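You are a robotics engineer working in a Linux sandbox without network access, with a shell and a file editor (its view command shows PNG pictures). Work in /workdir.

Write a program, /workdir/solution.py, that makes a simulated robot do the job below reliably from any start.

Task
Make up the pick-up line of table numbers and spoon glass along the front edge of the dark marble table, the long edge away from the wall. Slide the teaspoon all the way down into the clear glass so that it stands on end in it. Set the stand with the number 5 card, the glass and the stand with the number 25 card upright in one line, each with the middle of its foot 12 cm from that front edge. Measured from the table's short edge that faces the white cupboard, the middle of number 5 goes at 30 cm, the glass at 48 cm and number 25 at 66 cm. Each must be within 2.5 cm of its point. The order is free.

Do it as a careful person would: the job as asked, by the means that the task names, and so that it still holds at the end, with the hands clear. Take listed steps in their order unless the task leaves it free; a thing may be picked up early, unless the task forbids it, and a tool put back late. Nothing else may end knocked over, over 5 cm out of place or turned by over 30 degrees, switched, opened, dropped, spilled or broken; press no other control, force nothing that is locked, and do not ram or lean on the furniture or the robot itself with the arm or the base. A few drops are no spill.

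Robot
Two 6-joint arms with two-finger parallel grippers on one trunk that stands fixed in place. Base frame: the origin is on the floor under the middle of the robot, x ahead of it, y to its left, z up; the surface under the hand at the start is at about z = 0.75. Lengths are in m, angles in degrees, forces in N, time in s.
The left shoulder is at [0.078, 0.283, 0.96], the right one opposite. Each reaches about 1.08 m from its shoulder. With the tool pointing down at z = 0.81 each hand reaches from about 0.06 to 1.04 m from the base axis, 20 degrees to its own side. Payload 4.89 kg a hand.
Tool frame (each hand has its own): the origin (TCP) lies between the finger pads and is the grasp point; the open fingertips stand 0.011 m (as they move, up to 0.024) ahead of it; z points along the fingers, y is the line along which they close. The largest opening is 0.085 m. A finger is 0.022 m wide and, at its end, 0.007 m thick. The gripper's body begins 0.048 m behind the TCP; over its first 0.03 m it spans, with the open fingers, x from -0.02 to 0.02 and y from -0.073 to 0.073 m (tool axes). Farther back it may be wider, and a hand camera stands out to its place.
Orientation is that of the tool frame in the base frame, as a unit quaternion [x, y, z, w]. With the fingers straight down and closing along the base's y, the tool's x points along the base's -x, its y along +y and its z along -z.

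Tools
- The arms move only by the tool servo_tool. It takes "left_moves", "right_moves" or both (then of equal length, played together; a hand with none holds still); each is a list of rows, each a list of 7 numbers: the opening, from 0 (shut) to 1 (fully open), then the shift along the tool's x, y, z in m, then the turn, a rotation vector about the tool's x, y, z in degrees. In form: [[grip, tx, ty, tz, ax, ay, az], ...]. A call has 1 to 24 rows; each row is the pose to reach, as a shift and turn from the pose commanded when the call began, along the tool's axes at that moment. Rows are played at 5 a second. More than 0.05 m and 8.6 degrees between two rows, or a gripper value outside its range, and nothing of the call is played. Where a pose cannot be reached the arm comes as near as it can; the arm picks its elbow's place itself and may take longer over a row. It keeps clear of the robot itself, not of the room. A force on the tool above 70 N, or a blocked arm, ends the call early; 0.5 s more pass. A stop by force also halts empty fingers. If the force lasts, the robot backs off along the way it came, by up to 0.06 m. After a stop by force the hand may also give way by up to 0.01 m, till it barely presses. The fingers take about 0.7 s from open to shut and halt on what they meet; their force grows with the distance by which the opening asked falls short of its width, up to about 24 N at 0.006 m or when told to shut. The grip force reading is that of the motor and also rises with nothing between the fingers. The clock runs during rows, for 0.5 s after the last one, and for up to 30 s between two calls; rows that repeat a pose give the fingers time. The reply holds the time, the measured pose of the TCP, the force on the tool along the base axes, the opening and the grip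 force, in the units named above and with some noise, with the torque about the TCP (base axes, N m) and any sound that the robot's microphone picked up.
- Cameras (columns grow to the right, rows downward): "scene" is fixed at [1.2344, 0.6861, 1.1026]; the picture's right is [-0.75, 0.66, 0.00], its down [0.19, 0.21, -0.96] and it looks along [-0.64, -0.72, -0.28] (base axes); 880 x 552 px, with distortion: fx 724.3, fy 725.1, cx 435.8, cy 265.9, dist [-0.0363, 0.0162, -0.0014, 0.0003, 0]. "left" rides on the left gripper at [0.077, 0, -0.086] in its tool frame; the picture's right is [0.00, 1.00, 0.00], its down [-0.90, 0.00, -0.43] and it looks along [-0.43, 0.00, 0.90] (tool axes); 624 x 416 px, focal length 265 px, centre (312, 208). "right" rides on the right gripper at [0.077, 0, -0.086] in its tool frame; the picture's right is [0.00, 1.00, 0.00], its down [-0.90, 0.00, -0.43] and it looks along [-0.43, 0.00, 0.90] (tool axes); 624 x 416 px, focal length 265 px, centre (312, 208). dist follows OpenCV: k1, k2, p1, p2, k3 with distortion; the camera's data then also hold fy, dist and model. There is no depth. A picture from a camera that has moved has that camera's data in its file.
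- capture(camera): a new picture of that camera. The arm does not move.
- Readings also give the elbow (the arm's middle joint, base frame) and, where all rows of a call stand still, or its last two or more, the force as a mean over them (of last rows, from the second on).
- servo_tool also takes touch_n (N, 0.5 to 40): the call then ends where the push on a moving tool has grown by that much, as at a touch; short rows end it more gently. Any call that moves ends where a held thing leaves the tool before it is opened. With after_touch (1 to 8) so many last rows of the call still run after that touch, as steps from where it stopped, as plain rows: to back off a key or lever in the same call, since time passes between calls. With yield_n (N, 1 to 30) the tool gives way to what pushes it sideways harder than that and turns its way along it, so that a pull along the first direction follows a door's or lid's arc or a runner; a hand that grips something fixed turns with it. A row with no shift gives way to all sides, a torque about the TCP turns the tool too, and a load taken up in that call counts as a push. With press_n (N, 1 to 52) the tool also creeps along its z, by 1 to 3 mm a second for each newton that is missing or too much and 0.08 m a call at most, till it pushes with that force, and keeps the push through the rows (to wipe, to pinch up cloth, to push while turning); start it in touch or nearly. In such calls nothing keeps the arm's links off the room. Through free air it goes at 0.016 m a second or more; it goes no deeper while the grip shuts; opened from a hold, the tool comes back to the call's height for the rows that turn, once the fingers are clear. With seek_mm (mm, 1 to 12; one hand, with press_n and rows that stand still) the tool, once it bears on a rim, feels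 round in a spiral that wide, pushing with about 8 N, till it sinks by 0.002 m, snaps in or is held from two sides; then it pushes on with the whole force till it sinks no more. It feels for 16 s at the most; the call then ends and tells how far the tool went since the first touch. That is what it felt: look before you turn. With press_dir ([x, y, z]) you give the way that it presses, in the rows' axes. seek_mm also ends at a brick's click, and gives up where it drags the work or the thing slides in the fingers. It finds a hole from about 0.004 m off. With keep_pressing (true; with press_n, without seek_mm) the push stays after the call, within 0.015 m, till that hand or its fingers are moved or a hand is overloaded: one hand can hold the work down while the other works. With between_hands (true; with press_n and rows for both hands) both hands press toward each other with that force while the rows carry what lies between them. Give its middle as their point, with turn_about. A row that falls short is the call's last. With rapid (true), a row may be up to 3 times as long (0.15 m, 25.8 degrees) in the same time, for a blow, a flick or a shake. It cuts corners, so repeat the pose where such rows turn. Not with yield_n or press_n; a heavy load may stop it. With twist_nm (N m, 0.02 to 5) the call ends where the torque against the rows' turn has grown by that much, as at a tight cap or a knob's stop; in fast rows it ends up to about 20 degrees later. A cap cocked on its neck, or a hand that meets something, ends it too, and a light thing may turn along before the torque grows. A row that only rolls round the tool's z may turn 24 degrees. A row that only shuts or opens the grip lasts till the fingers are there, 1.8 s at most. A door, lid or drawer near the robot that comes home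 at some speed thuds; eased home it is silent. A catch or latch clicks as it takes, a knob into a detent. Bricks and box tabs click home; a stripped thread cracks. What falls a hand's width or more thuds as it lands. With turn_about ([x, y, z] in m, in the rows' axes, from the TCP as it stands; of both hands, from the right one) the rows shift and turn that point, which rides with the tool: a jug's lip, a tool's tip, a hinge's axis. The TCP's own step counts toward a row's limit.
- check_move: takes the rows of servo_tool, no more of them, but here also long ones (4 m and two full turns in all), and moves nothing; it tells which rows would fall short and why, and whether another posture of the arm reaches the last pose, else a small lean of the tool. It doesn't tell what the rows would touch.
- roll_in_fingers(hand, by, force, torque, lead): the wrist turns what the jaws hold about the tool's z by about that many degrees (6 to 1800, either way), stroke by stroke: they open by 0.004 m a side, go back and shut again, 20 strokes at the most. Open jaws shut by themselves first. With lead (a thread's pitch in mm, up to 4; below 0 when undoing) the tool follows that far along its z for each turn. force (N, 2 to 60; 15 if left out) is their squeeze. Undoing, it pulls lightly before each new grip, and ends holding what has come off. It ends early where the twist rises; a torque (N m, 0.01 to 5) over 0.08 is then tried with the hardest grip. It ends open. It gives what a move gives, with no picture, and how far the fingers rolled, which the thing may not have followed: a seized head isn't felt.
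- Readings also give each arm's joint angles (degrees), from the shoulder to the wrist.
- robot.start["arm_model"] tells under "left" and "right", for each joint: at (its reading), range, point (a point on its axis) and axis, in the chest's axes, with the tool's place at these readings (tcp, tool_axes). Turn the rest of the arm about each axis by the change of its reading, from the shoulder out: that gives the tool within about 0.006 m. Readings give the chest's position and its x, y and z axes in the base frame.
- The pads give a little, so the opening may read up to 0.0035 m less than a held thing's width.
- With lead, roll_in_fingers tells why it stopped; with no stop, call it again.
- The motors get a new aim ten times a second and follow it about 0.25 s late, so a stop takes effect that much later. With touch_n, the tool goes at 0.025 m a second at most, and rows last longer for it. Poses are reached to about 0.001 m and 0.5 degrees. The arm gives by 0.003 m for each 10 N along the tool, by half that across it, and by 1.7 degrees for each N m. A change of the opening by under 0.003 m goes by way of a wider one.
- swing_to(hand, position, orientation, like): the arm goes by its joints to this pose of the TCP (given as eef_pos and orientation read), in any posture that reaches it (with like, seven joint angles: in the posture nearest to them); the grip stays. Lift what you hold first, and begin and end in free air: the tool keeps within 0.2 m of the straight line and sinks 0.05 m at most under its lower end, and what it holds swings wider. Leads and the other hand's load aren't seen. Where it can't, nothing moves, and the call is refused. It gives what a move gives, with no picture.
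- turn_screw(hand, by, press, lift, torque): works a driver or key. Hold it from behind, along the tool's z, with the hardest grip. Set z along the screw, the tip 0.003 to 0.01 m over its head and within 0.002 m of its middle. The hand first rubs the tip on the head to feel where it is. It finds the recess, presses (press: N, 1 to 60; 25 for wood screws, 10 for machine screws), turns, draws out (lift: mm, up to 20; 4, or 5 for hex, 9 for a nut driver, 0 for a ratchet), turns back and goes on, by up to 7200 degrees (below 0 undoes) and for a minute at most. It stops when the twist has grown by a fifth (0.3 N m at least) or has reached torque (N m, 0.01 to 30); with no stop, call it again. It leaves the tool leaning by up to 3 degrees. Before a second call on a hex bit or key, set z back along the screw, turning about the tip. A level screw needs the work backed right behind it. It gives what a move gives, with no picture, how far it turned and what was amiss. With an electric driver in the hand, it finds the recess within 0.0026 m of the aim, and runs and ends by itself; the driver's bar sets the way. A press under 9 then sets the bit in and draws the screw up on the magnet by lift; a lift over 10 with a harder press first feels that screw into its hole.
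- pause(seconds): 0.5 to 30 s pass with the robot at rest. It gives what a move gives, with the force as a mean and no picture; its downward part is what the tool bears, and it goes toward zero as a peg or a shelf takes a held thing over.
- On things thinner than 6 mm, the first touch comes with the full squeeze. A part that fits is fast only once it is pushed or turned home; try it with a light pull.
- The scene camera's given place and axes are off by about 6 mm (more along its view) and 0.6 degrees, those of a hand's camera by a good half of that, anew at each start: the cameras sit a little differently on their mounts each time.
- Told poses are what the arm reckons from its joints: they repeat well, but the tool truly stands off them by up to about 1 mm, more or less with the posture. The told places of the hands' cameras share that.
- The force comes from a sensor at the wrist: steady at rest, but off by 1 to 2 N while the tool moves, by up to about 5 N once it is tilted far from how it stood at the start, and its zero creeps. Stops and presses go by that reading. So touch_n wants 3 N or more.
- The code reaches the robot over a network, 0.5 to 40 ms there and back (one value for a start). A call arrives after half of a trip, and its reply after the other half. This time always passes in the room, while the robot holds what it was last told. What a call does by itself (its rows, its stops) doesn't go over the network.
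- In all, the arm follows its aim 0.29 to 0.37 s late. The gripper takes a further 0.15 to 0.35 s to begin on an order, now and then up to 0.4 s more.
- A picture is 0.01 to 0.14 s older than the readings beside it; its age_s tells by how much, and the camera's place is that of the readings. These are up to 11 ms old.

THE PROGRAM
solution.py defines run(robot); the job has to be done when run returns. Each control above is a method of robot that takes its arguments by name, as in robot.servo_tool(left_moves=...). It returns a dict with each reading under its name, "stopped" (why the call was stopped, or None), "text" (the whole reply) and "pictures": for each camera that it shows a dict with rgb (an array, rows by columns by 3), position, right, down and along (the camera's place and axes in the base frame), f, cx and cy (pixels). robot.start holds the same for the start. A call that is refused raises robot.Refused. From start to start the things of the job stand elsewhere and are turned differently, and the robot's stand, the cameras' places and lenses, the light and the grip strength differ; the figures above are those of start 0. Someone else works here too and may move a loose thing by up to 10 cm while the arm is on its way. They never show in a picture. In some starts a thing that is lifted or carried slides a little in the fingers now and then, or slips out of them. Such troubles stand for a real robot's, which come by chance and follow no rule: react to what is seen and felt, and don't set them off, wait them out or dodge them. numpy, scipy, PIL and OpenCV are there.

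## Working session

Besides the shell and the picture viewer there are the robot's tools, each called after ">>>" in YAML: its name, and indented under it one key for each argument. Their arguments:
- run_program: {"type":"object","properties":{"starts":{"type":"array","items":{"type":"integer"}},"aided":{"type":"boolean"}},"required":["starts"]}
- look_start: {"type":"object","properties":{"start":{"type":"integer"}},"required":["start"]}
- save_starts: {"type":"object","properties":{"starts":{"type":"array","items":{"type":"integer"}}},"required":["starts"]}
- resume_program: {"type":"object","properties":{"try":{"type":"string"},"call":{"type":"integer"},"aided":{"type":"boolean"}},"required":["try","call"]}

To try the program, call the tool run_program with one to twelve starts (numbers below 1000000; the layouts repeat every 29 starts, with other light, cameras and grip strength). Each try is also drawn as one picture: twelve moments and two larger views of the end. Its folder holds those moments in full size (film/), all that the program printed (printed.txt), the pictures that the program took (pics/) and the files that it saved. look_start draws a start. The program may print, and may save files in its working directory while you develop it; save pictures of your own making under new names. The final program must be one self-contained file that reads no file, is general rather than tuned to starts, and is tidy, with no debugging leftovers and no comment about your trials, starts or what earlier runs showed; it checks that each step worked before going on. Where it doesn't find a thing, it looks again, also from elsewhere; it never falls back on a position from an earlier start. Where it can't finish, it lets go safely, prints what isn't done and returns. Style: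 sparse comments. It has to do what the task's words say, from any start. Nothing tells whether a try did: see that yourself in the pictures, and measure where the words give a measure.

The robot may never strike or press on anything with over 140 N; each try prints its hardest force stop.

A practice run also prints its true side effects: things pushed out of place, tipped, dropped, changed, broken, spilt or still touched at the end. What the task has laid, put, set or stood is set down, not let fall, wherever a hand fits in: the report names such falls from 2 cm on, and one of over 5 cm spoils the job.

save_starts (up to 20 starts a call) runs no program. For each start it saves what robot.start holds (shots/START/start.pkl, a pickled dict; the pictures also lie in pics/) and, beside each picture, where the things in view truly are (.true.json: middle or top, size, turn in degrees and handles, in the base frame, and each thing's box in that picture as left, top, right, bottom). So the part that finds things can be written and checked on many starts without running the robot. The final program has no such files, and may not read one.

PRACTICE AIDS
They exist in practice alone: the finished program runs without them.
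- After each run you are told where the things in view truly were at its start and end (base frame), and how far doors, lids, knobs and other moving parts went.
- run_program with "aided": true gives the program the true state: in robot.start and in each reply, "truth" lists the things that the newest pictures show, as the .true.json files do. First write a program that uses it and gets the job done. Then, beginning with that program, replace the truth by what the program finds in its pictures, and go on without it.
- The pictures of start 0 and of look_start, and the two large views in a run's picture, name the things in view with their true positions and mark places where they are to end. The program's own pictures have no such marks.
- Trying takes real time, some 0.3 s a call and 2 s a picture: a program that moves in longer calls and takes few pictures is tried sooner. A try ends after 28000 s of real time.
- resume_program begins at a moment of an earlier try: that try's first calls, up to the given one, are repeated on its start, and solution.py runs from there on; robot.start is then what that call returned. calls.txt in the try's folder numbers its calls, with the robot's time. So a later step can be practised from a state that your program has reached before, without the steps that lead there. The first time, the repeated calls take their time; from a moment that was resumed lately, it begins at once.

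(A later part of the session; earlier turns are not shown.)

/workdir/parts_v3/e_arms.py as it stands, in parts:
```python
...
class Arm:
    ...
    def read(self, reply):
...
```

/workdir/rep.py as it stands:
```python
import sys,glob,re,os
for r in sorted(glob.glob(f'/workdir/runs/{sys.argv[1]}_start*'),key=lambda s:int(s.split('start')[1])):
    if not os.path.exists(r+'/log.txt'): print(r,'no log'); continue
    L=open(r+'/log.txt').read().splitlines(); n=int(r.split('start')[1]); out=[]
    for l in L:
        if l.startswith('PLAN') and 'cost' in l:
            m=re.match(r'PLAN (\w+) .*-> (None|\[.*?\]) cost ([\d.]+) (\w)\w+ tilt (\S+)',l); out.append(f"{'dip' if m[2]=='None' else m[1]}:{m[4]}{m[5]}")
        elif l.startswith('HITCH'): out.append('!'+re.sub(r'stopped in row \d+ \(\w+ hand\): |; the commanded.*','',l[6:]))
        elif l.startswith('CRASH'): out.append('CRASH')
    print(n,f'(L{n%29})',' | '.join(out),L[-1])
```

```bash
cd /workdir; python rep.py 026 | cut -c1-330; grep -n -B14 -A32 "held thing left" runs/026_start106/log.txt | cut -c1-170 | head -90
```

```text
100 (L13) glass:l0 | dip:l-4 | stand:r55 | stand:l55 real 417
101 (L14) glass:l12 | !the glass is not where it was | glass:l12 | dip:r-4 | stand:r55 | stand:l55 real 418
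102 (L15) glass:r0 | !the glass is not where it was | glass:r0 | dip:l-4 | stand:r55 | stand:l55 real 482
103 (L16) glass:l24 | dip:r-4 | stand:l55 | stand:l55 real 429
104 (L17) glass:r0 | dip:r-4 | stand:r55 | stand:r55 | stand:r55 real 428
105 (L18) glass:l12 | dip:l-4 | stand:r55 | stand:l55 real 373
106 (L19) glass:r0 | !the glass is not where it was | glass:r0 | !the held thing left the tool | dip:r-4 | stand:l55 | stand:l55 real 448
107 (L20) glass:l24 | dip:l-4 | stand:r55 | stand:l55 real 398
108 (L21) glass:r0 | dip:l-4 | stand:r55 | stand:l55 real 396
109 (L22) glass:l0 | spoon:r12 | dip:l-4 | stand:r55 | stand:l55 real 514
110 (L23) glass:l0 | dip:l-4 | stand:r55 | stand:l55 real 382
112 (L25) dip:l-4 | stand:l55 | stand:l55 | glass:l45 real 479
71-  t91.0 r 0.6050 -0.0120 1.0012 y-0.0 t-0.1 w0.0852 g0.1 F[-0.3, -0.5, 0.1] M[0.05, -0.05, 0.01]   
72- view 20 right
73- found glass shows  [0.51 off 2.5]
74-  t93.1 r 0.6070 -0.0108 0.9001 y0.0 t0.0 w0.0852 g0.1 F[-0.3, 0.0, 0.2] M[0.03, -0.03, 0.01]   
75- view 21 right
76- found glass shows  [0.63 off 2.5]
77-  t94.9 r 0.6068 -0.0117 0.8679 y0.0 t0.0 w0.0852 g0.1 F[-0.1, -0.1, 0.2] M[0.02, 0.0, 0.0]   
78- view 22 right
79- found glass shows  [0.62 off 0.5]
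80-  t96.5 r 0.6075 -0.0122 0.8679 y-0.0 t0.3 w0.0852 g0.1 F[-0.2, -0.6, 0.0] M[0.1, -0.01, -0.01]   
81-  t100.2 r 0.6073 -0.0126 0.8234 y0.0 t0.0 w0.0852 g0.0 F[0.0, -0.1, -0.5] M[0.02, 0.01, 0.02] {'touch_n': 3.0}  
82-  t101.9 r 0.6073 -0.0128 0.8236 y0.0 t0.0 w0.0784 g24.4 F[-0.1, -1.1, 0.8] M[0.05, -0.05, 0.01]   
83-  t103.8 r 0.6074 -0.0132 0.8581 y0.0 t-0.5 w0.0784 g24.8 F[-0.5, -0.2, -3.0] M[0.03, -0.06, -0.02]   
84-  t106.1 r 0.6717 -0.0490 0.8597 y-0.0 t0.3 w0.0664 g0.3 F[0.6, 0.1, 1.6] M[0.01, 0.02, 0.01]   
85:  t107.0 r 0.6714 -0.0493 0.8597 y-0.0 t0.2 w0.0664 g0.0 F[0.0, 0.0, -0.3] M[0.0, 0.02, 0.0]  stopped in row 2 (right hand): the held thing left the tool; the commande
86:stopped in row 2 (right hand): the held thing left the tool; the commanded pose is now the measured one
87:HITCH stopped in row 2 (right hand): the held thing left the tool; the commanded pose is now the measured one
88-  t109.3 r 0.6719 -0.0490 1.0199 y-0.0 t-4.9 w0.0852 g0.1 F[0.0, 0.0, -0.3] M[-0.02, 0.05, 0.0]   
89- view 23 right
90- found glass shows  [0.46 off 6.0]
91-  t113.5 r 0.4802 -0.5398 1.1317 y0.1 t-0.3 w0.0852 g0.0 F[0.0, -0.3, -0.6] M[0.04, 0.03, 0.02]   
92-  t116.8 l 0.6701 0.2156 1.0192 y0.2 t-5.2 w0.0852 g0.1 F[-0.2, -0.5, 0.6] M[0.06, -0.01, 0.0]   
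93- view 24 left
94- found spoon shows  [0.45 off 0.4]
95-  t120.2 l 0.4814 0.5415 1.1286 y-0.3 t0.1 w0.0852 g0.0 F[0.4, -1.0, 1.1] M[0.15, 0.06, 0.01]   
96-  t123.3 r 0.4972 -0.4008 1.0003 y39.9 t32.2 w0.0852 g0.0 F[-0.5, 0.0, 0.2] M[-0.03, -0.02, -0.04]   
97- view 25 right
98- found stand shows  [0.56 off 0.2]
99- cardturn s0.57 new 84 old 84 true None
100-  t126.5 r 0.4805 -0.5399 1.1302 y0.0 t0.1 w0.0852 g0.1 F[-0.2, 0.3, -0.1] M[-0.03, 0.0, -0.02]   
101-  t129.2 l 0.5623 0.4025 0.9998 y-9.7 t32.0 w0.0852 g0.1 F[0.2, -0.3, 1.4] M[0.05, 0.18, 0.06]   
102- view 26 left
103- found stand shows  [0.57 off 0.6]
104- cardturn s0.48 new 86 old 78 true None
105-PLAN spoon [0.67  0.216] -> None cost 0.87 right tilt -4 yaw 153 -> [130.  68.] real 163
106-  t132.5 l 0.4813 0.5403 1.1303 y-0.3 t0.2 w0.0852 g0.0 F[0.5, -1.0, -0.1] M[0.14, 0.07, 0.0]   
107-  t136.8 r 0.5629 -0.1561 1.0641 y76.7 t-2.1 w0.0852 g0.0 F[-0.1, -0.7, -0.3] M[0.1, 0.0, 0.0]   
108-  t141.1 r 0.6457 0.2285 0.9999 y152.8 t-3.9 w0.0852 g0.0 F[-0.4, -0.5, -0.6] M[0.04, -0.05, 0.0]   
109- view 27 right
110- found spoon shows  [0.51 off 1.8]
111-  t143.3 r 0.6452 0.2301 0.8899 y153.2 t-4.0 w0.0852 g0.1 F[0.2, -0.4, -0.4] M[0.05, 0.02, 0.01]   
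112- view 28 right
113- found spoon shows  [0.56 off 1.2]
114-  t145.3 r 0.6443 0.2289 0.8200 y153.3 t-3.8 w0.0852 g0.0 F[0.5, -0.7, -0.4] M[0.1, 0.07, 0.01]   
115- view 29 right
116- found spoon shows  [0.57 off 0.5]
117-  t147.0 r 0.6451 0.2298 0.8200 y152.7 t-4.5 w0.0240 g0.1 F[-0.6, -0.5, -0.5] M[0.06, -0.08, 0.0]   
118-  t149.7 r 0.6443 0.2289 0.7807 y152.6 t-4.0 w0.0240 g0.0 F[0.0, -0.3, -0.2] M[0.05, 0.0, 0.01] {'touch_n': 3.0}  
119-  t152.1 r 0.6446 0.2290 0.7756 y152.7 t-3.8 w0.0240 g0.2 F[-0.2, -0.2, 0.2] M[0.0, 0.02, 0.0] {'touch_n': 3.0} stopped in row 9 (right hand): the force on the tool c
```

View /workdir/runs/026_start106/film.png

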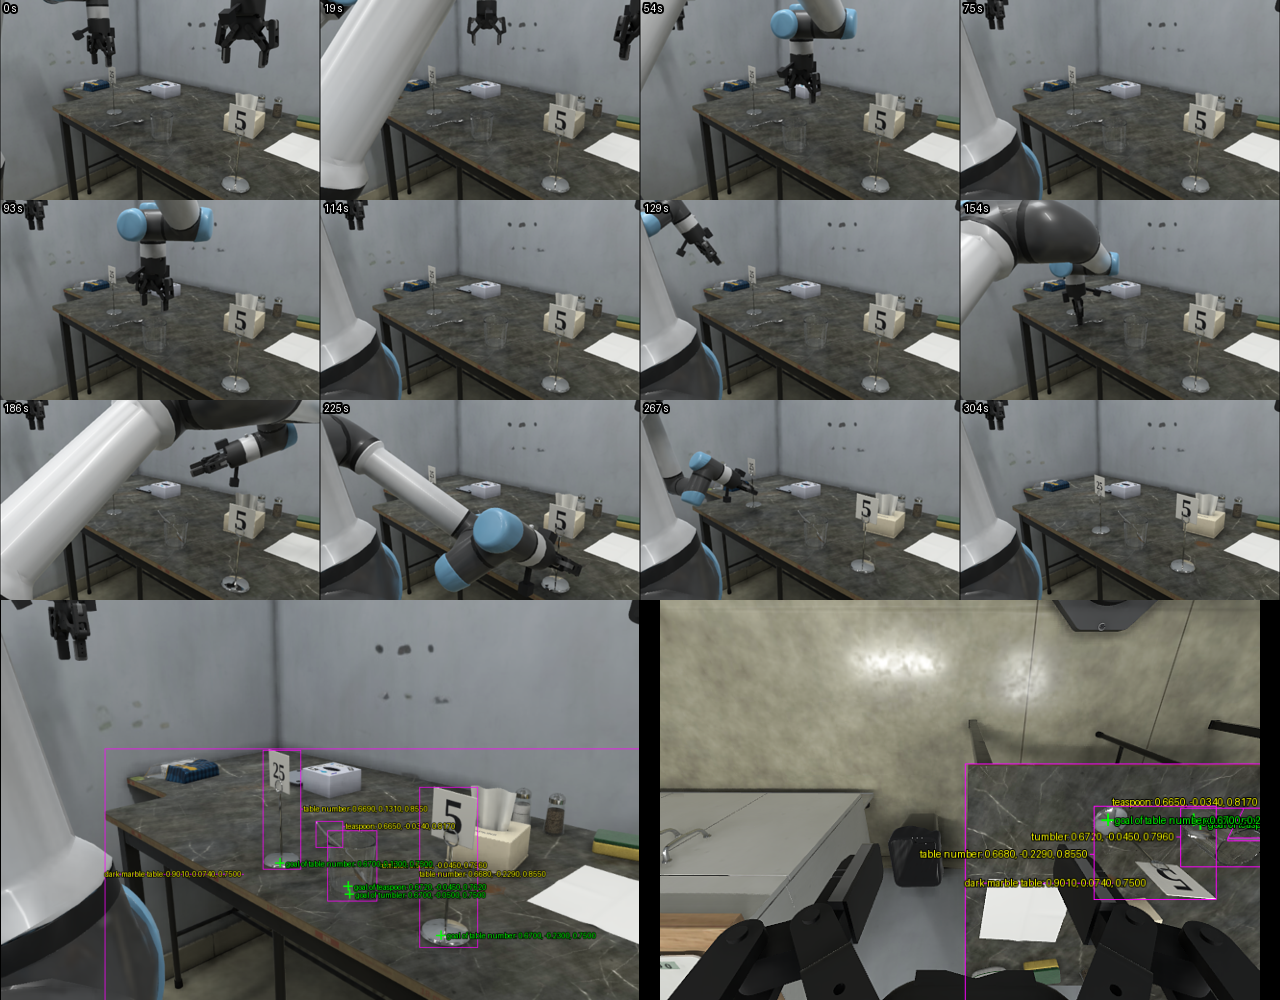

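```bash
cd /workdir; cat rep.py; for r in 017 018 019 025 026; do python rep.py $r; done > o1.txt; grep -o '[a-z]*:[lr][-0-9]* | ![^|]*' o1.txt | sed -E 's/:[lr][-0-9]* \|//; s/ real [0-9]+//' | sort | uniq -c | sort -rn; grep -c . o1.txt; grep -l LEANT runs/02[56]*/log.txt
```

```text
import sys,glob,re,os
for r in sorted(glob.glob(f'/workdir/runs/{sys.argv[1]}_start*'),key=lambda s:int(s.split('start')[1])):
    if not os.path.exists(r+'/log.txt'): print(r,'no log'); continue
    L=open(r+'/log.txt').read().splitlines(); n=int(r.split('start')[1]); out=[]
    for l in L:
        if l.startswith('PLAN') and 'cost' in l:
            m=re.match(r'PLAN (\w+) .*-> (None|\[.*?\]) cost ([\d.]+) (\w)\w+ tilt (\S+)',l); out.append(f"{'dip' if m[2]=='None' else m[1]}:{m[4]}{m[5]}")
        elif l.startswith('HITCH'): out.append('!'+re.sub(r'stopped in row \d+ \(\w+ hand\): |; the commanded.*','',l[6:]))
        elif l.startswith('CRASH'): out.append('CRASH')
    print(n,f'(L{n%29})',' | '.join(out),L[-1])
      8 glass !the glass is not where it was 
      6 dip !the fingers did not meet the table by the spoon 
      4 dip !the held thing left the tool 
      3 spoon !the held thing left the tool 
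      3 glass !the held thing left the tool 
      3 dip !the spoon is not where it was 
      2 spoon !the spoon is not where it was 
      2 dip !the spoon does not sit right in the fingers 
      1 glass !the fingers met something on their way to the glass 
      1 dip !the spoon does not stand in the glass 
54
```

```bash
cd /workdir; grep "did not meet" o1.txt | cut -c1-420; echo; grep -n -A28 "PLAN stand" runs/026_start104/log.txt | cut -c1-190 | sed -n 1,62p
```

```text
48 (L19) stand:l65 | stand:l55 | glass:r0 | dip:r-4 | !the fingers did not meet the table by the spoon | dip:r-4 | !the fingers did not meet the table by the spoon | dip:r-4 | !the fingers did not meet the table by the spoon | dip:r-4 | !the fingers did not meet the table by the spoon | dip:r-4 | !the fingers did not meet the table by the spoon | dip:r-4 | !the fingers did not meet the table by the spoon | dip:r-4 | 

99:PLAN stand [ 0.767 -0.29 ] -> [ 0.67 -0.23] cost 0.19 right tilt 55 yaw 90 -> [90. 55.] real 189
100-  t140.5 r 0.7676 -0.4298 0.9987 y90.0 t10.1 w0.0851 g0.0 F[0.8, 0.1, -0.4] M[-0.01, 0.13, 0.0]   
101- view 25 right
102- found stand shows  [0.47 off 0.5]
103-  t143.1 r 0.7675 -0.4197 0.9010 y90.2 t32.4 w0.0851 g0.2 F[2.1, 0.0, -0.3] M[0.03, 0.21, 0.16]   
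104- view 26 right
105- found stand shows  [0.61 off 0.5]
106-  t145.5 r 0.7663 -0.3697 0.8433 y90.0 t55.3 w0.0851 g0.0 F[2.3, -0.4, 0.3] M[-0.02, 0.08, 0.23]   
107- view 27 right
108- found stand shows  [0.60 off 0.7]
109-  t147.1 r 0.7665 -0.3696 0.8447 y89.9 t54.7 w0.0851 g0.1 F[2.5, -0.2, -0.2] M[0.04, 0.12, 0.27]   
110-  t151.2 r 0.7666 -0.2935 0.8142 y89.8 t55.2 w0.0851 g0.0 F[2.4, -0.7, -0.4] M[0.12, 0.12, 0.27] {'touch_n': 3.0}  
111-  t153.9 r 0.7665 -0.2935 0.8142 y89.9 t55.2 w0.0036 g16.8 F[2.1, -0.9, 0.4] M[0.07, 0.14, 0.23]   
112-  t155.8 r 0.7663 -0.2932 0.8490 y89.8 t55.2 w0.0036 g17.2 F[2.5, -0.6, -1.9] M[0.15, 0.13, 0.26]   
113-  t158.6 r 0.6701 -0.2344 0.8495 y90.3 t55.0 w0.0036 g17.1 F[3.0, -0.6, -1.4] M[0.09, 0.14, 0.3]   
114-  t160.5 r 0.6701 -0.2338 0.8266 y90.2 t55.2 w0.0036 g16.9 F[2.3, -1.3, -1.5] M[0.15, 0.12, 0.25] {'touch_n': 3.0}  
115-  t163.2 r 0.6705 -0.2349 0.8141 y90.2 t55.2 w0.0036 g17.3 F[3.0, -0.8, 0.0] M[0.11, 0.16, 0.29] {'touch_n': 3.0} stopped in row 11 (right hand): the force on the tool changed by as much
116-  t165.5 r 0.6704 -0.2349 0.8141 y90.4 t54.9 w0.0851 g0.1 F[2.7, -0.2, -0.5] M[0.08, 0.15, 0.3]   
117-  t168.0 r 0.6705 -0.3107 0.8442 y90.4 t54.9 w0.0851 g0.1 F[2.2, -0.3, -0.8] M[0.11, 0.1, 0.23]   
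118-  t170.1 r 0.6708 -0.3611 0.9000 y90.1 t32.7 w0.0851 g0.1 F[1.7, -0.6, -1.1] M[0.14, 0.16, 0.1]   
119-  t172.3 r 0.6708 -0.3709 1.0001 y90.4 t10.0 w0.0851 g0.1 F[1.0, 0.1, -1.2] M[0.02, 0.13, 0.01]   
120-  t174.2 r 0.6708 -0.3907 1.0003 y90.2 t31.7 w0.0851 g0.1 F[2.1, -0.1, -1.0] M[0.08, 0.2, 0.14]   
121- view 28 right
122- found stand shows  [0.57 off 1.0]
123- cardturn s0.65 new 168 old 168 true None
124:PLAN stand [0.66  0.303] -> [0.67 0.13] cost 0.19 right tilt 55 yaw 10 -> [10. 55.] real 248
125-  t180.3 r 0.5217 0.2789 1.0006 y9.9 t10.0 w0.0851 g0.1 F[-0.2, -0.1, -0.3] M[0.0, -0.06, -0.04]   
126- view 29 right
127- found stand shows  [0.53 off 0.5]
128-  t182.9 r 0.5322 0.2810 0.9008 y10.0 t32.7 w0.0851 g0.0 F[-0.8, -1.2, 1.5] M[0.13, 0.03, 0.08]   
129- view 30 right
130- found stand shows  [0.56 off 0.3]
131-  t185.3 r 0.5821 0.2901 0.8437 y10.0 t54.7 w0.0851 g0.1 F[-1.3, -1.5, 2.9] M[0.07, 0.22, 0.12]   
132- view 31 right
133- found stand shows  [0.65 off 1.1]
134-  t186.9 r 0.5825 0.2897 0.8435 y10.1 t55.1 w0.0851 g0.1 F[-1.6, -1.2, 3.1] M[0.03, 0.25, 0.11]   
135-  t191.0 r 0.6568 0.3035 0.8140 y10.0 t55.0 w0.0851 g0.0 F[-1.7, -2.2, 3.1] M[0.1, 0.22, 0.2] {'touch_n': 3.0}  
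136-  t193.6 r 0.6568 0.3036 0.8141 y10.0 t55.2 w0.0036 g17.1 F[-1.8, -2.5, 3.6] M[0.08, 0.21, 0.24]   
137-  t195.5 r 0.6569 0.3036 0.8494 y9.9 t54.7 w0.0036 g17.1 F[-1.5, -1.6, 1.5] M[0.06, 0.17, 0.15]   
138-  t198.8 r 0.6669 0.1301 0.8488 y10.2 t55.4 w0.0040 g17.6 F[-1.8, -1.5, 3.3] M[0.07, 0.29, 0.12]   
139-  t199.8 r 0.6672 0.1300 0.8485 y10.2 t55.4 w0.0040 g17.7 F[-1.5, -2.3, 3.4] M[0.11, 0.29, 0.23] {'touch_n': 3.0} stopped in row 3 (right hand): the force on the tool changed by as much 
140-  t202.2 r 0.6669 0.1293 0.8489 y10.3 t55.3 w0.0851 g0.0 F[-1.3, -1.8, 3.2] M[0.11, 0.27, 0.16]   
141-  t204.7 r 0.5919 0.1164 0.8784 y10.3 t55.3 w0.0851 g0.0 F[-1.7, -2.1, 3.1] M[0.1, 0.24, 0.2]   
142-  t206.8 r 0.5428 0.1062 0.9004 y10.3 t32.7 w0.0851 g0.1 F[-0.7, -1.5, 1.4] M[0.16, 0.02, 0.09]   
143-  t208.9 r 0.5329 0.1042 1.0004 y10.3 t9.9 w0.0851 g0.0 F[-0.2, 0.4, 0.1] M[-0.05, 0.01, -0.03]   
144-  t210.9 r 0.5138 0.1017 0.9998 y9.9 t31.8 w0.0851 g0.1 F[-0.6, -0.6, 1.5] M[0.05, 0.05, 0.0]   
145- view 32 right
146- found stand shows  [0.27 off 9.9]
147- found stand spot  [0.54 off 17.0] [0.21 off 190.2]
148-  t215.8 r 0.4792 -0.5395 1.1304 y0.0 t0.2 w0.0851 g0.0 F[0.3, 0.6, -0.4] M[-0.09, 0.07, -0.03]   
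149-  t220.1 l 0.6596 0.2894 0.9999 y-80.0 t32.1 w0.0851 g0.2 F[0.0, 1.9, 1.2] M[-0.13, 0.02, -0.03]   
150- view 33 left
151- found stand shows  [0.49 off 0.9]
152- cardturn s0.50 new 90 old 102 true None
153:PLAN stand [0.688 0.131] -> [0.67 0.13] cost 0.03 right tilt 55 yaw 0 -> [ 0. 55.] real 331
154-  t224.6 l 0.4801 0.5401 1.1313 y-0.0 t0.1 w0.0851 g0.0 F[-0.1, -0.6, -0.3] M[0.09, -0.03, 0.0]   
155-  t229.5 r 0.5477 0.1304 0.9961 y0.2 t9.9 w0.0851 g0.2 F[-0.2, 0.1, -0.2] M[-0.03, -0.05, -0.01]   
156- view 34 right
157- found stand shows  [0.56 off 0.9]
158-  t232.2 r 0.5576 0.1326 0.9004 y-0.2 t32.6 w0.0851 g0.1 F[-1.4, -0.6, 1.9] M[0.06, -0.01, 0.02]   
159- view 35 right
160- found stand shows  [0.61 off 0.2]
```

>>> run_program:
  starts: [111,113,114,115,116,117,118,119,120,121,122,123]

```text
start 111: the program ran to its end; ended at 329 s after 166 calls; force stops 0; side effects: none; picture: runs/027_start111/film.png
truly, at the start (base frame, m): teaspoon middle [0.878, 0.0, 0.757], turned 90.0 degrees; glass top [0.913, 0.277, 0.762], turned 20.0 degrees; tumbler middle [0.913, 0.277, 0.796], turned 20.0 degrees; dark marble table top [0.951, 0.074, 0.75], turned -90.0 degrees; table number middle [0.838, 0.542, 0.855], turned 14.0 degrees; table number middle [0.83, -0.149, 0.855], turned -83.0 degrees
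truly, at the end (base frame, m): teaspoon middle [0.731, -0.056, 0.817], turned 146.0 degrees; glass top [0.72, -0.049, 0.762], turned 20.0 degrees; tumbler middle [0.72, -0.049, 0.796], turned 20.0 degrees; dark marble table top [0.951, 0.074, 0.75], turned -90.0 degrees; table number middle [0.715, 0.136, 0.855], turned 18.0 degrees; table number middle [0.727, -0.224, 0.855], turned -82.0 degrees
truly, parts that move: spray bottle trigger turns from 0 (shut) to 20 (open) degrees: -0 at the start, -0 to -0 on the way, -0 at the end
Looking again: stopped in row 14 (left hand): the held thing left the tool; the commanded pose is now the measured one
Looking again: the spoon is not where it was
Done.

start 113: the program ran to its end; ended at 259 s after 128 calls; force stops 0; side effects: none; picture: runs/027_start113/film.png
truly, at the start (base frame, m): teaspoon middle [0.833, 0.15, 0.757], turned -14.0 degrees; glass top [0.692, -0.077, 0.762], turned -117.0 degrees; tumbler middle [0.692, -0.077, 0.796], turned -117.0 degrees; dark marble table top [0.851, 0.124, 0.75], turned -90.0 degrees; table number middle [0.565, 0.539, 0.855], turned 19.0 degrees; table number middle [0.672, -0.435, 0.855], turned 158.0 degrees; standing paper napkin middle [0.899, -0.09, 0.84], its own corners [[0.898, -0.058, 0.79], [0.903, -0.122, 0.79], [0.905, -0.132, 0.888], [0.892, -0.049, 0.888]], 8% lying open; full napkin box middle [0.9, -0.09, 0.785], turned -82.0 degrees; open paper napkin middle [0.89, -0.33, 0.751], its own corners [[0.793, -0.218, 0.75], [0.778, -0.427, 0.75], [0.987, -0.442, 0.75], [1.002, -0.233, 0.75]], 100% lying open; full napkin box base middle [0.9, -0.09, 0.757], turned -82.0 degrees
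truly, at the end (base frame, m): teaspoon middle [0.615, 0.011, 0.817], turned -68.0 degrees; glass top [0.619, -0.001, 0.762], turned -116.0 degrees; tumbler middle [0.619, -0.001, 0.796], turned -116.0 degrees; dark marble table top [0.851, 0.124, 0.75], turned -90.0 degrees; table number middle [0.619, 0.181, 0.855], turned 18.0 degrees; table number middle [0.619, -0.18, 0.855], turned 160.0 degrees
truly, parts that move: spray bottle trigger turns from 0 (shut) to 20 (open) degrees: -0 at the start, -0 to -0 on the way, -0 at the end
Done.

start 114: the program ran to its end; ended at 340 s after 166 calls; force stops 0; side effects: none; picture: runs/027_start114/film.png
truly, at the start (base frame, m): teaspoon middle [0.792, 0.295, 0.757], turned -40.0 degrees; glass top [0.807, -0.036, 0.762], turned -35.0 degrees; tumbler middle [0.807, -0.036, 0.796], turned -35.0 degrees; table number middle [0.699, 0.1, 0.855], turned -112.0 degrees; table number middle [0.636, -0.439, 0.855], turned -97.0 degrees; standing paper napkin middle [0.899, -0.19, 0.84], its own corners [[0.898, -0.158, 0.79], [0.903, -0.222, 0.79], [0.905, -0.232, 0.888], [0.892, -0.149, 0.888]], 8% lying open; open paper napkin middle [0.89, -0.43, 0.751], its own corners [[0.793, -0.318, 0.75], [0.778, -0.527, 0.75], [0.987, -0.542, 0.75], [1.002, -0.333, 0.75]], 100% lying open; full napkin box middle [0.9, -0.19, 0.785], turned -82.0 degrees; full napkin box base middle [0.9, -0.19, 0.757], turned -82.0 degrees
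truly, at the end (base frame, m): teaspoon middle [0.631, -0.095, 0.817], turned -166.0 degrees; glass top [0.619, -0.099, 0.762], turned -29.0 degrees; tumbler middle [0.619, -0.099, 0.796], turned -29.0 degrees; dark marble table top [0.851, 0.024, 0.75], turned -90.0 degrees; table number middle [0.617, 0.081, 0.855], turned -113.0 degrees; table number middle [0.627, -0.283, 0.855], turned -89.0 degrees
truly, parts that move: spray bottle trigger turns from 0 (shut) to 20 (open) degrees: -0 at the start, -0 to -0 on the way, -0 at the end
Looking again: the glass is not where it was
Looking again: stopped in row 9 (left hand): the held thing left the tool; the commanded pose is now the measured one
Done.

start 115: the program ran to its end; ended at 258 s after 127 calls; force stops 0; side effects: none; picture: runs/027_start115/film.png
truly, at the start (base frame, m): teaspoon middle [0.798, 0.096, 0.757], turned -159.0 degrees; glass top [0.948, 0.124, 0.762], turned -138.0 degrees; tumbler middle [0.948, 0.124, 0.796], turned -138.0 degrees; dark marble table top [0.851, 0.074, 0.75], turned -90.0 degrees; table number middle [0.603, 0.353, 0.855], turned -94.0 degrees; table number middle [0.545, -0.184, 0.855], turned 124.0 degrees; standing paper napkin middle [0.899, -0.14, 0.84], its own corners [[0.898, -0.108, 0.79], [0.903, -0.172, 0.79], [0.905, -0.182, 0.888], [0.892, -0.099, 0.888]], 8% lying open; full napkin box middle [0.9, -0.14, 0.785], turned -82.0 degrees; boxed napkin stack middle [0.9, -0.14, 0.772]; full napkin box base middle [0.9, -0.14, 0.757], turned -82.0 degrees
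truly, at the end (base frame, m): teaspoon middle [0.632, -0.05, 0.817], turned 177.0 degrees; glass top [0.62, -0.049, 0.762], turned -138.0 degrees; tumbler middle [0.62, -0.049, 0.796], turned -138.0 degrees; dark marble table top [0.851, 0.074, 0.75], turned -90.0 degrees; table number middle [0.62, 0.132, 0.855], turned -94.0 degrees; table number middle [0.62, -0.229, 0.855], turned 123.0 degrees
truly, parts that move: spray bottle trigger turns from 0 (shut) to 20 (open) degrees: -0 at the start, -0 to -0 on the way, -0 at the end
Done.

start 116: the program ran to its end; ended at 286 s after 139 calls; force stops 0; side effects: none; picture: runs/027_start116/film.png
truly, at the start (base frame, m): teaspoon middle [0.728, -0.017, 0.757], turned -119.0 degrees; glass top [0.989, 0.191, 0.762], turned -61.0 degrees; tumbler middle [0.989, 0.191, 0.796], turned -61.0 degrees; dark marble table top [0.951, 0.124, 0.75], turned -90.0 degrees; table number middle [0.633, 0.168, 0.855], turned -158.0 degrees; table number middle [0.721, -0.309, 0.855], turned -180.0 degrees; standing paper napkin middle [0.999, -0.09, 0.84], its own corners [[0.998, -0.058, 0.79], [1.003, -0.122, 0.79], [1.005, -0.132, 0.888], [0.992, -0.049, 0.888]], 8% lying open; open paper napkin middle [0.99, -0.33, 0.751], its own corners [[0.893, -0.218, 0.75], [0.878, -0.427, 0.75], [1.087, -0.442, 0.75], [1.102, -0.233, 0.75]], 100% lying open; full napkin box middle [1.0, -0.09, 0.785], turned -82.0 degrees; boxed napkin stack middle [1.0, -0.09, 0.772]; full napkin box base middle [1.0, -0.09, 0.757], turned -82.0 degrees
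truly, at the end (base frame, m): teaspoon middle [0.732, 0.004, 0.817], turned -150.0 degrees; glass top [0.721, 0.0, 0.762], turned -61.0 degrees; tumbler middle [0.721, 0.0, 0.796], turned -61.0 degrees; dark marble table top [0.951, 0.124, 0.75], turned -90.0 degrees; table number middle [0.721, 0.182, 0.855], turned -159.0 degrees; table number middle [0.721, -0.182, 0.855], turned -180.0 degrees
Done.

start 117: the program ran to its end; ended at 274 s after 136 calls; force stops 0; side effects: none; picture: runs/027_start117/film.png
truly, at the start (base frame, m): teaspoon middle [0.606, 0.237, 0.757], turned -130.0 degrees; glass top [0.855, 0.226, 0.762], turned 170.0 degrees; tumbler middle [0.855, 0.226, 0.796], turned 170.0 degrees; dark marble table top [0.901, 0.124, 0.75], turned -90.0 degrees; table number middle [0.756, 0.454, 0.855], turned 173.0 degrees; table number middle [0.778, -0.249, 0.855], turned 20.0 degrees
truly, at the end (base frame, m): teaspoon middle [0.684, 0.001, 0.817], turned -174.0 degrees; glass top [0.671, 0.002, 0.762], turned 178.0 degrees; tumbler middle [0.671, 0.002, 0.796], turned 178.0 degrees; dark marble table top [0.901, 0.124, 0.75], turned -90.0 degrees; table number middle [0.673, 0.181, 0.855], turned 174.0 degrees; table number middle [0.672, -0.182, 0.855], turned 20.0 degrees
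truly, parts that move: spray bottle trigger turns from 0 (shut) to 20 (open) degrees: -0 at the start, -0 to -0 on the way, -0 at the end
Looking again: the glass is not where it was
Done.

start 118: the program ran to its end; ended at 225 s after 116 calls; force stops 0; side effects: none; picture: runs/027_start118/film.png
truly, at the start (base frame, m): teaspoon middle [0.658, 0.345, 0.757], turned -116.0 degrees; glass top [0.75, 0.06, 0.762], turned -35.0 degrees; tumbler middle [0.75, 0.06, 0.796], turned -35.0 degrees; dark marble table top [0.951, 0.124, 0.75], turned -90.0 degrees; table number middle [0.773, 0.437, 0.855], turned 25.0 degrees; table number middle [0.701, -0.28, 0.855], turned -71.0 degrees; standing paper napkin middle [0.999, -0.09, 0.84], its own corners [[0.998, -0.058, 0.79], [1.003, -0.122, 0.79], [1.005, -0.132, 0.888], [0.992, -0.049, 0.888]], 8% lying open; full napkin box middle [1.0, -0.09, 0.785], turned -82.0 degrees
truly, at the end (base frame, m): teaspoon middle [0.734, 0.005, 0.817], turned -161.0 degrees; glass top [0.722, 0.001, 0.762], turned -35.0 degrees; tumbler middle [0.722, 0.001, 0.796], turned -35.0 degrees; dark marble table top [0.951, 0.124, 0.75], turned -90.0 degrees; table number middle [0.72, 0.185, 0.855], turned 25.0 degrees; table number middle [0.72, -0.181, 0.855], turned -72.0 degrees
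Done.

start 119: the program ran to its end; ended at 255 s after 125 calls; force stops 0; side effects: none; picture: runs/027_start119/film.png
truly, at the start (base frame, m): teaspoon middle [0.973, 0.164, 0.757], turned -38.0 degrees; glass top [0.789, 0.148, 0.762], turned -106.0 degrees; tumbler middle [0.789, 0.148, 0.796], turned -106.0 degrees; dark marble table top [0.901, 0.024, 0.75], turned -90.0 degrees; table number middle [0.679, 0.52, 0.855], turned -48.0 degrees; table number middle [0.609, -0.356, 0.855], turned -25.0 degrees; standing paper napkin middle [0.949, -0.19, 0.84], its own corners [[0.948, -0.158, 0.79], [0.953, -0.222, 0.79], [0.955, -0.232, 0.888], [0.942, -0.149, 0.888]], 8% lying open; full napkin box middle [0.95, -0.19, 0.785], turned -82.0 degrees; boxed napkin stack middle [0.95, -0.19, 0.772]; full napkin box base middle [0.95, -0.19, 0.757], turned -82.0 degrees; open paper napkin middle [0.94, -0.43, 0.751], its own corners [[0.843, -0.318, 0.75], [0.828, -0.527, 0.75], [1.037, -0.542, 0.75], [1.052, -0.333, 0.75]], 100% lying open
truly, at the end (base frame, m): teaspoon middle [0.683, -0.094, 0.817], turned -159.0 degrees; glass top [0.671, -0.097, 0.762], turned -106.0 degrees; tumbler middle [0.671, -0.097, 0.796], turned -106.0 degrees; dark marble table top [0.901, 0.024, 0.75], turned -90.0 degrees; table number middle [0.671, 0.081, 0.855], turned -58.0 degrees; table number middle [0.671, -0.28, 0.855], turned -25.0 degrees
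truly, parts that move: spray bottle trigger turns from 0 (shut) to 20 (open) degrees: -0 at the start, -0 to -0 on the way, -0 at the end
Done.

start 120: the program ran to its end; ended at 246 s after 119 calls; force stops 0; side effects: none; picture: runs/027_start120/film.png
truly, at the start (base frame, m): teaspoon middle [0.616, -0.012, 0.757], turned 84.0 degrees; glass top [0.789, -0.002, 0.762], turned 1.0 degrees; tumbler middle [0.789, -0.002, 0.796], turned 1.0 degrees; dark marble table top [0.901, 0.074, 0.75], turned -90.0 degrees; table number middle [0.809, 0.435, 0.855], turned 50.0 degrees; table number middle [0.769, -0.429, 0.855], turned 65.0 degrees
truly, at the end (base frame, m): teaspoon middle [0.678, -0.059, 0.817], turned 127.0 degrees; glass top [0.671, -0.049, 0.762], turned 1.0 degrees; tumbler middle [0.671, -0.049, 0.796], turned 1.0 degrees; dark marble table top [0.901, 0.074, 0.75], turned -90.0 degrees; table number middle [0.669, 0.132, 0.855], turned 50.0 degrees; table number middle [0.67, -0.229, 0.855], turned 65.0 degrees
Done.

start 121: the program ran to its end; ended at 359 s after 186 calls; force stops 0; side effects: none; picture: runs/027_start121/film.png
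truly, at the start (base frame, m): teaspoon middle [0.876, 0.0, 0.757], turned -162.0 degrees; glass top [0.872, 0.283, 0.762], turned 62.0 degrees; tumbler middle [0.872, 0.283, 0.796], turned 62.0 degrees; dark marble table top [0.901, 0.074, 0.75], turned -90.0 degrees; table number middle [0.75, 0.528, 0.855], turned 58.0 degrees; table number middle [0.79, -0.199, 0.855], turned 90.0 degrees
truly, at the end (base frame, m): teaspoon middle [0.682, -0.047, 0.818], turned -149.0 degrees; glass top [0.67, -0.051, 0.762], turned 58.0 degrees; tumbler middle [0.67, -0.051, 0.796], turned 58.0 degrees; dark marble table top [0.901, 0.074, 0.75], turned -90.0 degrees; table number middle [0.669, 0.132, 0.855], turned 58.0 degrees; table number middle [0.671, -0.229, 0.855], turned 89.0 degrees
truly, parts that move: spray bottle trigger turns from 0 (shut) to 20 (open) degrees: -0 at the start, -0 to -0 on the way, -0 at the end
Looking again: stopped in row 6 (left hand): the held thing left the tool; the commanded pose is now the measured one
Looking again: stopped in row 6 (left hand): the held thing left the tool; the commanded pose is now the measured one
Done.

start 122: the program ran to its end; ended at 243 s after 121 calls; force stops 0; side effects: none; picture: runs/027_start122/film.png
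truly, at the start (base frame, m): teaspoon middle [0.835, 0.287, 0.757], turned -46.0 degrees; glass top [0.684, 0.08, 0.762], turned -58.0 degrees; tumbler middle [0.684, 0.08, 0.796], turned -58.0 degrees; table number middle [0.597, 0.247, 0.855], turned -110.0 degrees; table number middle [0.678, -0.377, 0.855], turned -75.0 degrees
truly, at the end (base frame, m): teaspoon middle [0.684, -0.046, 0.817], turned -172.0 degrees; glass top [0.671, -0.05, 0.762], turned -57.0 degrees; tumbler middle [0.671, -0.05, 0.796], turned -57.0 degrees; dark marble table top [0.901, 0.074, 0.75], turned -90.0 degrees; table number middle [0.67, 0.131, 0.855], turned -110.0 degrees; table number middle [0.669, -0.23, 0.855], turned -64.0 degrees
truly, parts that move: spray bottle trigger turns from 0 (shut) to 20 (open) degrees: -0 at the start, -0 to -0 on the way, -0 at the end
Done.

start 123: the program ran to its end; ended at 320 s after 152 calls; force stops 0; side effects: none; picture: runs/027_start123/film.png
truly, at the start (base frame, m): teaspoon middle [0.641, -0.038, 0.757], turned -53.0 degrees; glass top [0.842, -0.057, 0.762], turned -77.0 degrees; tumbler middle [0.842, -0.057, 0.796], turned -77.0 degrees; dark marble table top [0.901, 0.024, 0.75], turned -90.0 degrees; table number middle [0.649, 0.334, 0.855], turned -121.0 degrees; table number middle [0.78, -0.465, 0.855], turned 156.0 degrees; open paper napkin middle [0.94, -0.43, 0.751], its own corners [[0.843, -0.318, 0.75], [0.828, -0.527, 0.75], [1.037, -0.542, 0.75], [1.052, -0.333, 0.75]], 100% lying open; standing paper napkin middle [0.949, -0.19, 0.84], its own corners [[0.948, -0.158, 0.79], [0.953, -0.222, 0.79], [0.955, -0.232, 0.888], [0.942, -0.148, 0.888]], 8% lying open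; full napkin box middle [0.95, -0.19, 0.785], turned -82.0 degrees
truly, at the end (base frame, m): teaspoon middle [0.681, -0.093, 0.817], turned -147.0 degrees; glass top [0.671, -0.1, 0.762], turned -77.0 degrees; tumbler middle [0.671, -0.1, 0.796], turned -77.0 degrees; dark marble table top [0.901, 0.024, 0.75], turned -90.0 degrees; table number middle [0.671, 0.083, 0.855], turned -121.0 degrees; table number middle [0.671, -0.28, 0.855], turned 156.0 degrees
truly, parts that move: spray bottle trigger turns from 0 (shut) to 20 (open) degrees: -0 at the start, -0 to -0 on the way, -0 at the end
Looking again: the spoon is not where it was
Done.
```

```bash
cd /workdir; python rep.py 027 | cut -c1-330; grep -l LEANT runs/027*/log.txt; for s in 111 114 121; do echo == $s; grep -n -B5 -A4 "stopped in row.*held thing left" runs/027_start$s/log.txt | grep -v "HITCH\|^[0-9]*.stopped" | cut -c1-150; done; grep -h "^held" runs/02[567]*/log.txt | awk '{print $2, $NF}' | sort -n | head -8;  grep -h "^held" runs/02[567]*/log.txt | awk '{print $NF}' | sort -n | tail -8
```

```text
111 (L24) glass:l0 | spoon:l12 | !the held thing left the tool | dip:l-4 | !the spoon is not where it was | dip:l-4 | stand:r55 | stand:l55 real 618
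113 (L26) glass:r0 | dip:r-12 | stand:r55 | stand:l55 real 463
114 (L27) glass:r0 | !the glass is not where it was | glass:r12 | dip:l-4 | !the held thing left the tool | dip:l-4 | stand:r65 | stand:l55 real 579
115 (L28) glass:l24 | dip:l-4 | stand:l55 | stand:r55 real 463
116 (L0) stand:r55 | stand:l55 | spoon:r12 | glass:l24 | dip:r-4 real 549
117 (L1) glass:l0 | !the glass is not where it was | glass:l0 | dip:l-4 | stand:r55 | stand:l55 real 524
118 (L2) glass:l0 | dip:l-4 | stand:r55 | stand:l55 real 401
119 (L3) glass:l0 | dip:l-12 | stand:r55 | stand:l55 real 460
120 (L4) dip:l-4 | glass:l12 | stand:r55 | stand:l55 real 454
121 (L5) glass:l0 | spoon:l12 | !the held thing left the tool | spoon:l12 | dip:l-4 | !the held thing left the tool | dip:l-4 | stand:r55 | stand:l55 real 673
122 (L6) glass:r0 | dip:l-4 | stand:r55 | stand:r55 real 441
123 (L7) dip:r-4 | !the spoon is not where it was | dip:r-4 | glass:r12 | stand:r55 | stand:l55 real 551
== 111
71-  t91.7 l 0.8778 0.0007 0.7808 y-89.7 t11.9 w0.0240 g0.0 F[-0.7, -1.0, 0.4] M[0.14, -0.1, 0.04] {'touch_n': 3.0}  
72-  t93.8 l 0.8778 0.0006 0.7757 y-89.7 t11.9 w0.0240 g0.1 F[-0.9, -1.0, 0.8] M[0.12, -0.13, 0.05] {'touch_n': 3.0} stopped in row 8 (left hand): the
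73-  t95.6 l 0.8778 0.0006 0.7761 y-89.7 t11.9 w0.0067 g41.6 F[-1.3, -1.5, 1.6] M[0.23, -0.15, 0.04]   
74-  t97.4 l 0.8781 0.0005 0.8107 y-89.7 t11.9 w0.0067 g40.9 F[-1.4, -0.9, 0.2] M[0.13, -0.19, 0.05]   
75-  t101.3 l 0.8269 0.0850 0.8100 y-49.6 t11.9 w0.0067 g40.9 F[-0.7, -0.7, 0.6] M[0.12, -0.1, 0.02]   
76:  t104.4 l 0.7864 0.1537 0.8099 y-17.7 t12.2 w0.0000 g32.0 F[-1.1, -0.1, 0.6] M[0.02, -0.15, 0.01]  stopped in row 14 (left hand): the held thing l
78-  t106.4 l 0.7864 0.1533 0.8553 y-17.7 t12.2 w0.0000 g31.8 F[-0.5, -0.3, 0.3] M[0.06, -0.09, -0.01]   
79-  t107.9 l 0.7727 0.1587 0.8801 y-17.8 t12.2 w0.0852 g0.1 F[-0.9, -0.5, 0.3] M[0.07, -0.13, -0.01]   
81-  t110.7 l 0.7215 -0.0511 1.0202 y10.0 t-5.1 w0.0852 g0.1 F[-0.3, -0.6, 0.1] M[0.08, -0.04, 0.0]   
82- view 19 left
83- found glass shows  [0.54 off 0.5]
84-  t113.2 l 0.7893 0.1528 1.0199 y10.0 t-5.1 w0.0852 g0.1 F[-0.5, -1.0, 0.0] M[0.13, -0.09, -0.01]   
== 114
102-  t138.8 l 0.7703 0.3127 0.7758 y140.0 t-3.9 w0.0079 g28.8 F[0.5, 0.0, 1.3] M[0.02, 0.06, 0.0]   
103-  t140.7 l 0.7707 0.3127 0.8102 y140.5 t-4.0 w0.0079 g28.9 F[-0.2, 0.6, -0.5] M[-0.08, -0.02, -0.02]   
104- view 26 left
105-held 0.44 [ 0.0963 -0.0002  0.0226] swing -1.1
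106-  t146.8 l 0.8287 0.1499 0.8971 y98.7 t24.1 w0.0079 g28.7 F[-0.2, 0.1, 1.2] M[-0.09, -0.03, -0.03]   
107:  t148.9 l 0.8293 0.1082 0.9175 y85.5 t31.4 w0.0000 g23.7 F[0.3, -0.1, 1.6] M[-0.12, 0.06, 0.02]  stopped in row 9 (left hand): the held thing lef
109-  t150.9 l 0.8299 0.1086 0.9623 y85.6 t31.3 w0.0000 g22.9 F[0.0, 0.3, 1.6] M[-0.15, 0.0, -0.04]   
110-  t153.2 l 0.8287 0.1078 1.0000 y85.4 t-4.1 w0.0848 g0.2 F[-0.1, 0.4, -0.3] M[-0.05, -0.01, -0.01]   
112-  t156.1 l 0.6215 -0.0989 1.0189 y90.0 t-4.9 w0.0848 g0.0 F[-0.2, 0.3, -0.2] M[-0.04, -0.02, 0.0]   
113- view 27 left
114- found glass shows  [0.47 off 4.3]
115-leaning 0.11 153
== 121
73- found spoon shows  [0.58 off 0.2]
74-  t95.2 l 0.8744 -0.0004 0.8198 y17.8 t11.8 w0.0238 g0.0 F[-0.4, -0.2, -0.5] M[0.03, -0.07, -0.01]   
75-  t97.9 l 0.8743 -0.0006 0.7810 y17.8 t12.1 w0.0238 g0.0 F[0.1, 0.4, -0.2] M[-0.06, 0.01, -0.01] {'touch_n': 3.0}  
76-  t100.3 l 0.8744 -0.0004 0.7762 y17.8 t12.1 w0.0238 g0.0 F[-0.4, -0.3, 0.2] M[0.06, -0.11, -0.01] {'touch_n': 3.0} stopped in row 9 (left hand): t
77-  t102.2 l 0.8744 -0.0005 0.7764 y17.8 t11.8 w0.0068 g25.6 F[-0.6, -0.4, 0.3] M[0.01, -0.08, 0.0]   
78:  t104.3 l 0.8743 -0.0006 0.8109 y17.8 t12.1 w0.0000 g20.7 F[-0.6, 0.4, -0.8] M[-0.05, -0.09, -0.05]  stopped in row 6 (left hand): the held thing 
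80-  t106.4 l 0.8743 -0.0006 0.8559 y17.8 t12.1 w0.0000 g21.1 F[-0.5, -0.3, 0.0] M[0.04, -0.05, -0.02]   
81-  t107.9 l 0.8579 -0.0059 0.8902 y17.7 t12.3 w0.0853 g0.0 F[-0.3, 0.3, -0.8] M[-0.03, -0.06, -0.03]   
82-  t109.8 l 0.8344 -0.0133 1.0004 y17.8 t11.8 w0.0853 g0.0 F[-0.6, 0.5, -0.8] M[-0.06, -0.09, -0.03]   
84-  t112.1 l 0.6714 -0.0509 1.0203 y20.1 t-5.0 w0.0853 g0.1 F[1.1, 0.0, 0.0] M[0.0, 0.16, -0.02]   
85- view 20 left
86- found glass shows  [0.43 off 5.0]
87-  t114.6 l 0.8077 0.0002 1.0192 y0.2 t7.9 w0.0853 g0.0 F[-0.7, 0.4, -0.5] M[-0.05, -0.11, -0.02]   
--
133- found spoon shows  [0.64 off 0.7]
134-  t167.9 l 0.7960 0.1344 0.8203 y10.0 t-3.8 w0.0241 g0.0 F[0.1, 0.3, -1.0] M[-0.04, 0.04, 0.01]   
135-  t170.6 l 0.7965 0.1348 0.7801 y10.0 t-3.9 w0.0241 g0.0 F[-0.1, -0.2, -0.1] M[0.02, -0.02, 0.01] {'touch_n': 3.0}  
136-  t173.1 l 0.7965 0.1348 0.7751 y10.0 t-4.1 w0.0241 g0.1 F[-0.5, -0.8, 1.1] M[0.12, -0.04, 0.01] {'touch_n': 3.0} stopped in row 10 (left hand): t
137-  t175.0 l 0.7965 0.1347 0.7754 y10.0 t-4.1 w0.0079 g26.3 F[0.2, -0.8, 1.1] M[0.03, 0.02, 0.01]   
138:  t177.1 l 0.7964 0.1349 0.8103 y10.0 t-4.2 w0.0000 g20.1 F[0.1, -0.6, -0.8] M[0.09, 0.03, -0.01]  stopped in row 6 (left hand): the held thing le
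140-  t179.2 l 0.7963 0.1347 0.8553 y10.0 t-4.1 w0.0000 g20.6 F[0.2, -0.2, -0.6] M[0.04, 0.03, -0.01]   
141-  t180.7 l 0.7964 0.1353 0.8903 y10.0 t-4.1 w0.0850 g0.1 F[0.4, -1.5, -1.2] M[0.22, 0.07, -0.03]   
142-  t182.6 l 0.7962 0.1352 0.9997 y10.0 t-3.9 w0.0850 g0.1 F[0.2, 0.1, -0.4] M[-0.01, 0.04, -0.01]   
144-  t185.1 l 0.6684 -0.0528 1.0199 y10.0 t-4.8 w0.0850 g0.0 F[0.4, 0.5, 0.6] M[-0.05, 0.04, 0.0]   
145- view 31 left
146- found glass shows  [0.41 off 4.6]
147-leaning 0.24 325
0.15 -21.1
0.22 7.5
0.26 -6.4
0.26 2.7
0.27 5.0
0.28 -0.6
0.29 -0.8
0.29 0.0
2.3
2.7
5.0
5.0
5.0
7.5
8.6
35.0
```

```bash
cd /workdir; cat > t36.py <<'EOF'
import glob,re
full,empty=[],[]
for r in sorted(glob.glob('runs/02[5-9]_start*')+glob.glob('runs/03*_start*')):
    try: L=open(r+'/log.txt').read().splitlines()
    except: continue
    dips=[i for i,l in enumerate(L) if l.startswith('PLAN spoon') and '-> None cost' in l]
    view=None
    for i,l in enumerate(L):
        if l.startswith(' view'): view=int(l.split()[1])
        if l.startswith('leaning'):
            s,t=l.split()[1:]
            (full if i>dips[-1] else empty).append((float(s),r[5:],view,int(t)))
print(len(full),len(empty))
print('full, lowest',sorted(full)[:14]); print('empty, highest',sorted(empty)[::-1][:10])
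EOF
python t36.py; sed -n 144,160p runs/027_start121/log.txt | cut -c1-120
```

```text
148 2
full, lowest [(0.17, '027_start123', 44, 21), (0.2, '026_start100', 33, 316), (0.21, '027_start113', 24, 352), (0.22, '025_start77', 26, 138), (0.26, '025_start82', 27, 356), (0.27, '026_start106', 36, 132), (0.27, '027_start116', 33, 25), (0.29, '027_start115', 25, 357), (0.31, '027_start111', 39, 332), (0.32, '027_start117', 31, 4), (0.32, '027_start119', 25, 16), (0.33, '025_start63', 29, 14), (0.33, '026_start108', 33, 358), (0.33, '027_start116', 36, 23)]
empty, highest [(0.24, '027_start121', 31, 325), (0.11, '027_start114', 27, 153)]
  t185.1 l 0.6684 -0.0528 1.0199 y10.0 t-4.8 w0.0850 g0.0 F[0.4, 0.5, 0.6] M[-0.05, 0.04, 0.0]   
 view 31 left
 found glass shows  [0.41 off 4.6]
leaning 0.24 325
  t187.8 l 0.7680 0.1309 1.0201 y10.0 t-5.3 w0.0850 g0.0 F[-0.2, 0.1, -0.8] M[-0.02, -0.02, 0.0]   
 view 32 left
 found spoon shows  [0.55 off 4.0]
  t191.2 l 0.6417 -0.1461 1.0003 y-20.1 t32.3 w0.0850 g0.0 F[-1.3, 0.2, -0.8] M[-0.04, -0.24, 0.0]   
 view 33 left
 found stand shows  [0.56 off 0.3]
 cardturn s0.46 new 86 old 86 true None
  t196.0 l 0.6101 0.4481 0.9999 y30.2 t31.7 w0.0850 g0.0 F[-0.2, 0.9, -0.4] M[-0.1, -0.05, -0.11]   
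 view 34 left
 found stand shows  [0.61 off 0.3]
 cardturn s0.55 new 58 old 58 true None
PLAN spoon [0.772 0.132] -> None cost 0.57 left tilt -4 yaw 10 -> [10. 68.] real 374
  t200.1 l 0.7998 0.1373 0.9979 y9.6 t-4.0 w0.0850 g0.1 F[-0.7, 0.1, -0.4] M[-0.01, -0.08, 0.01]   
```

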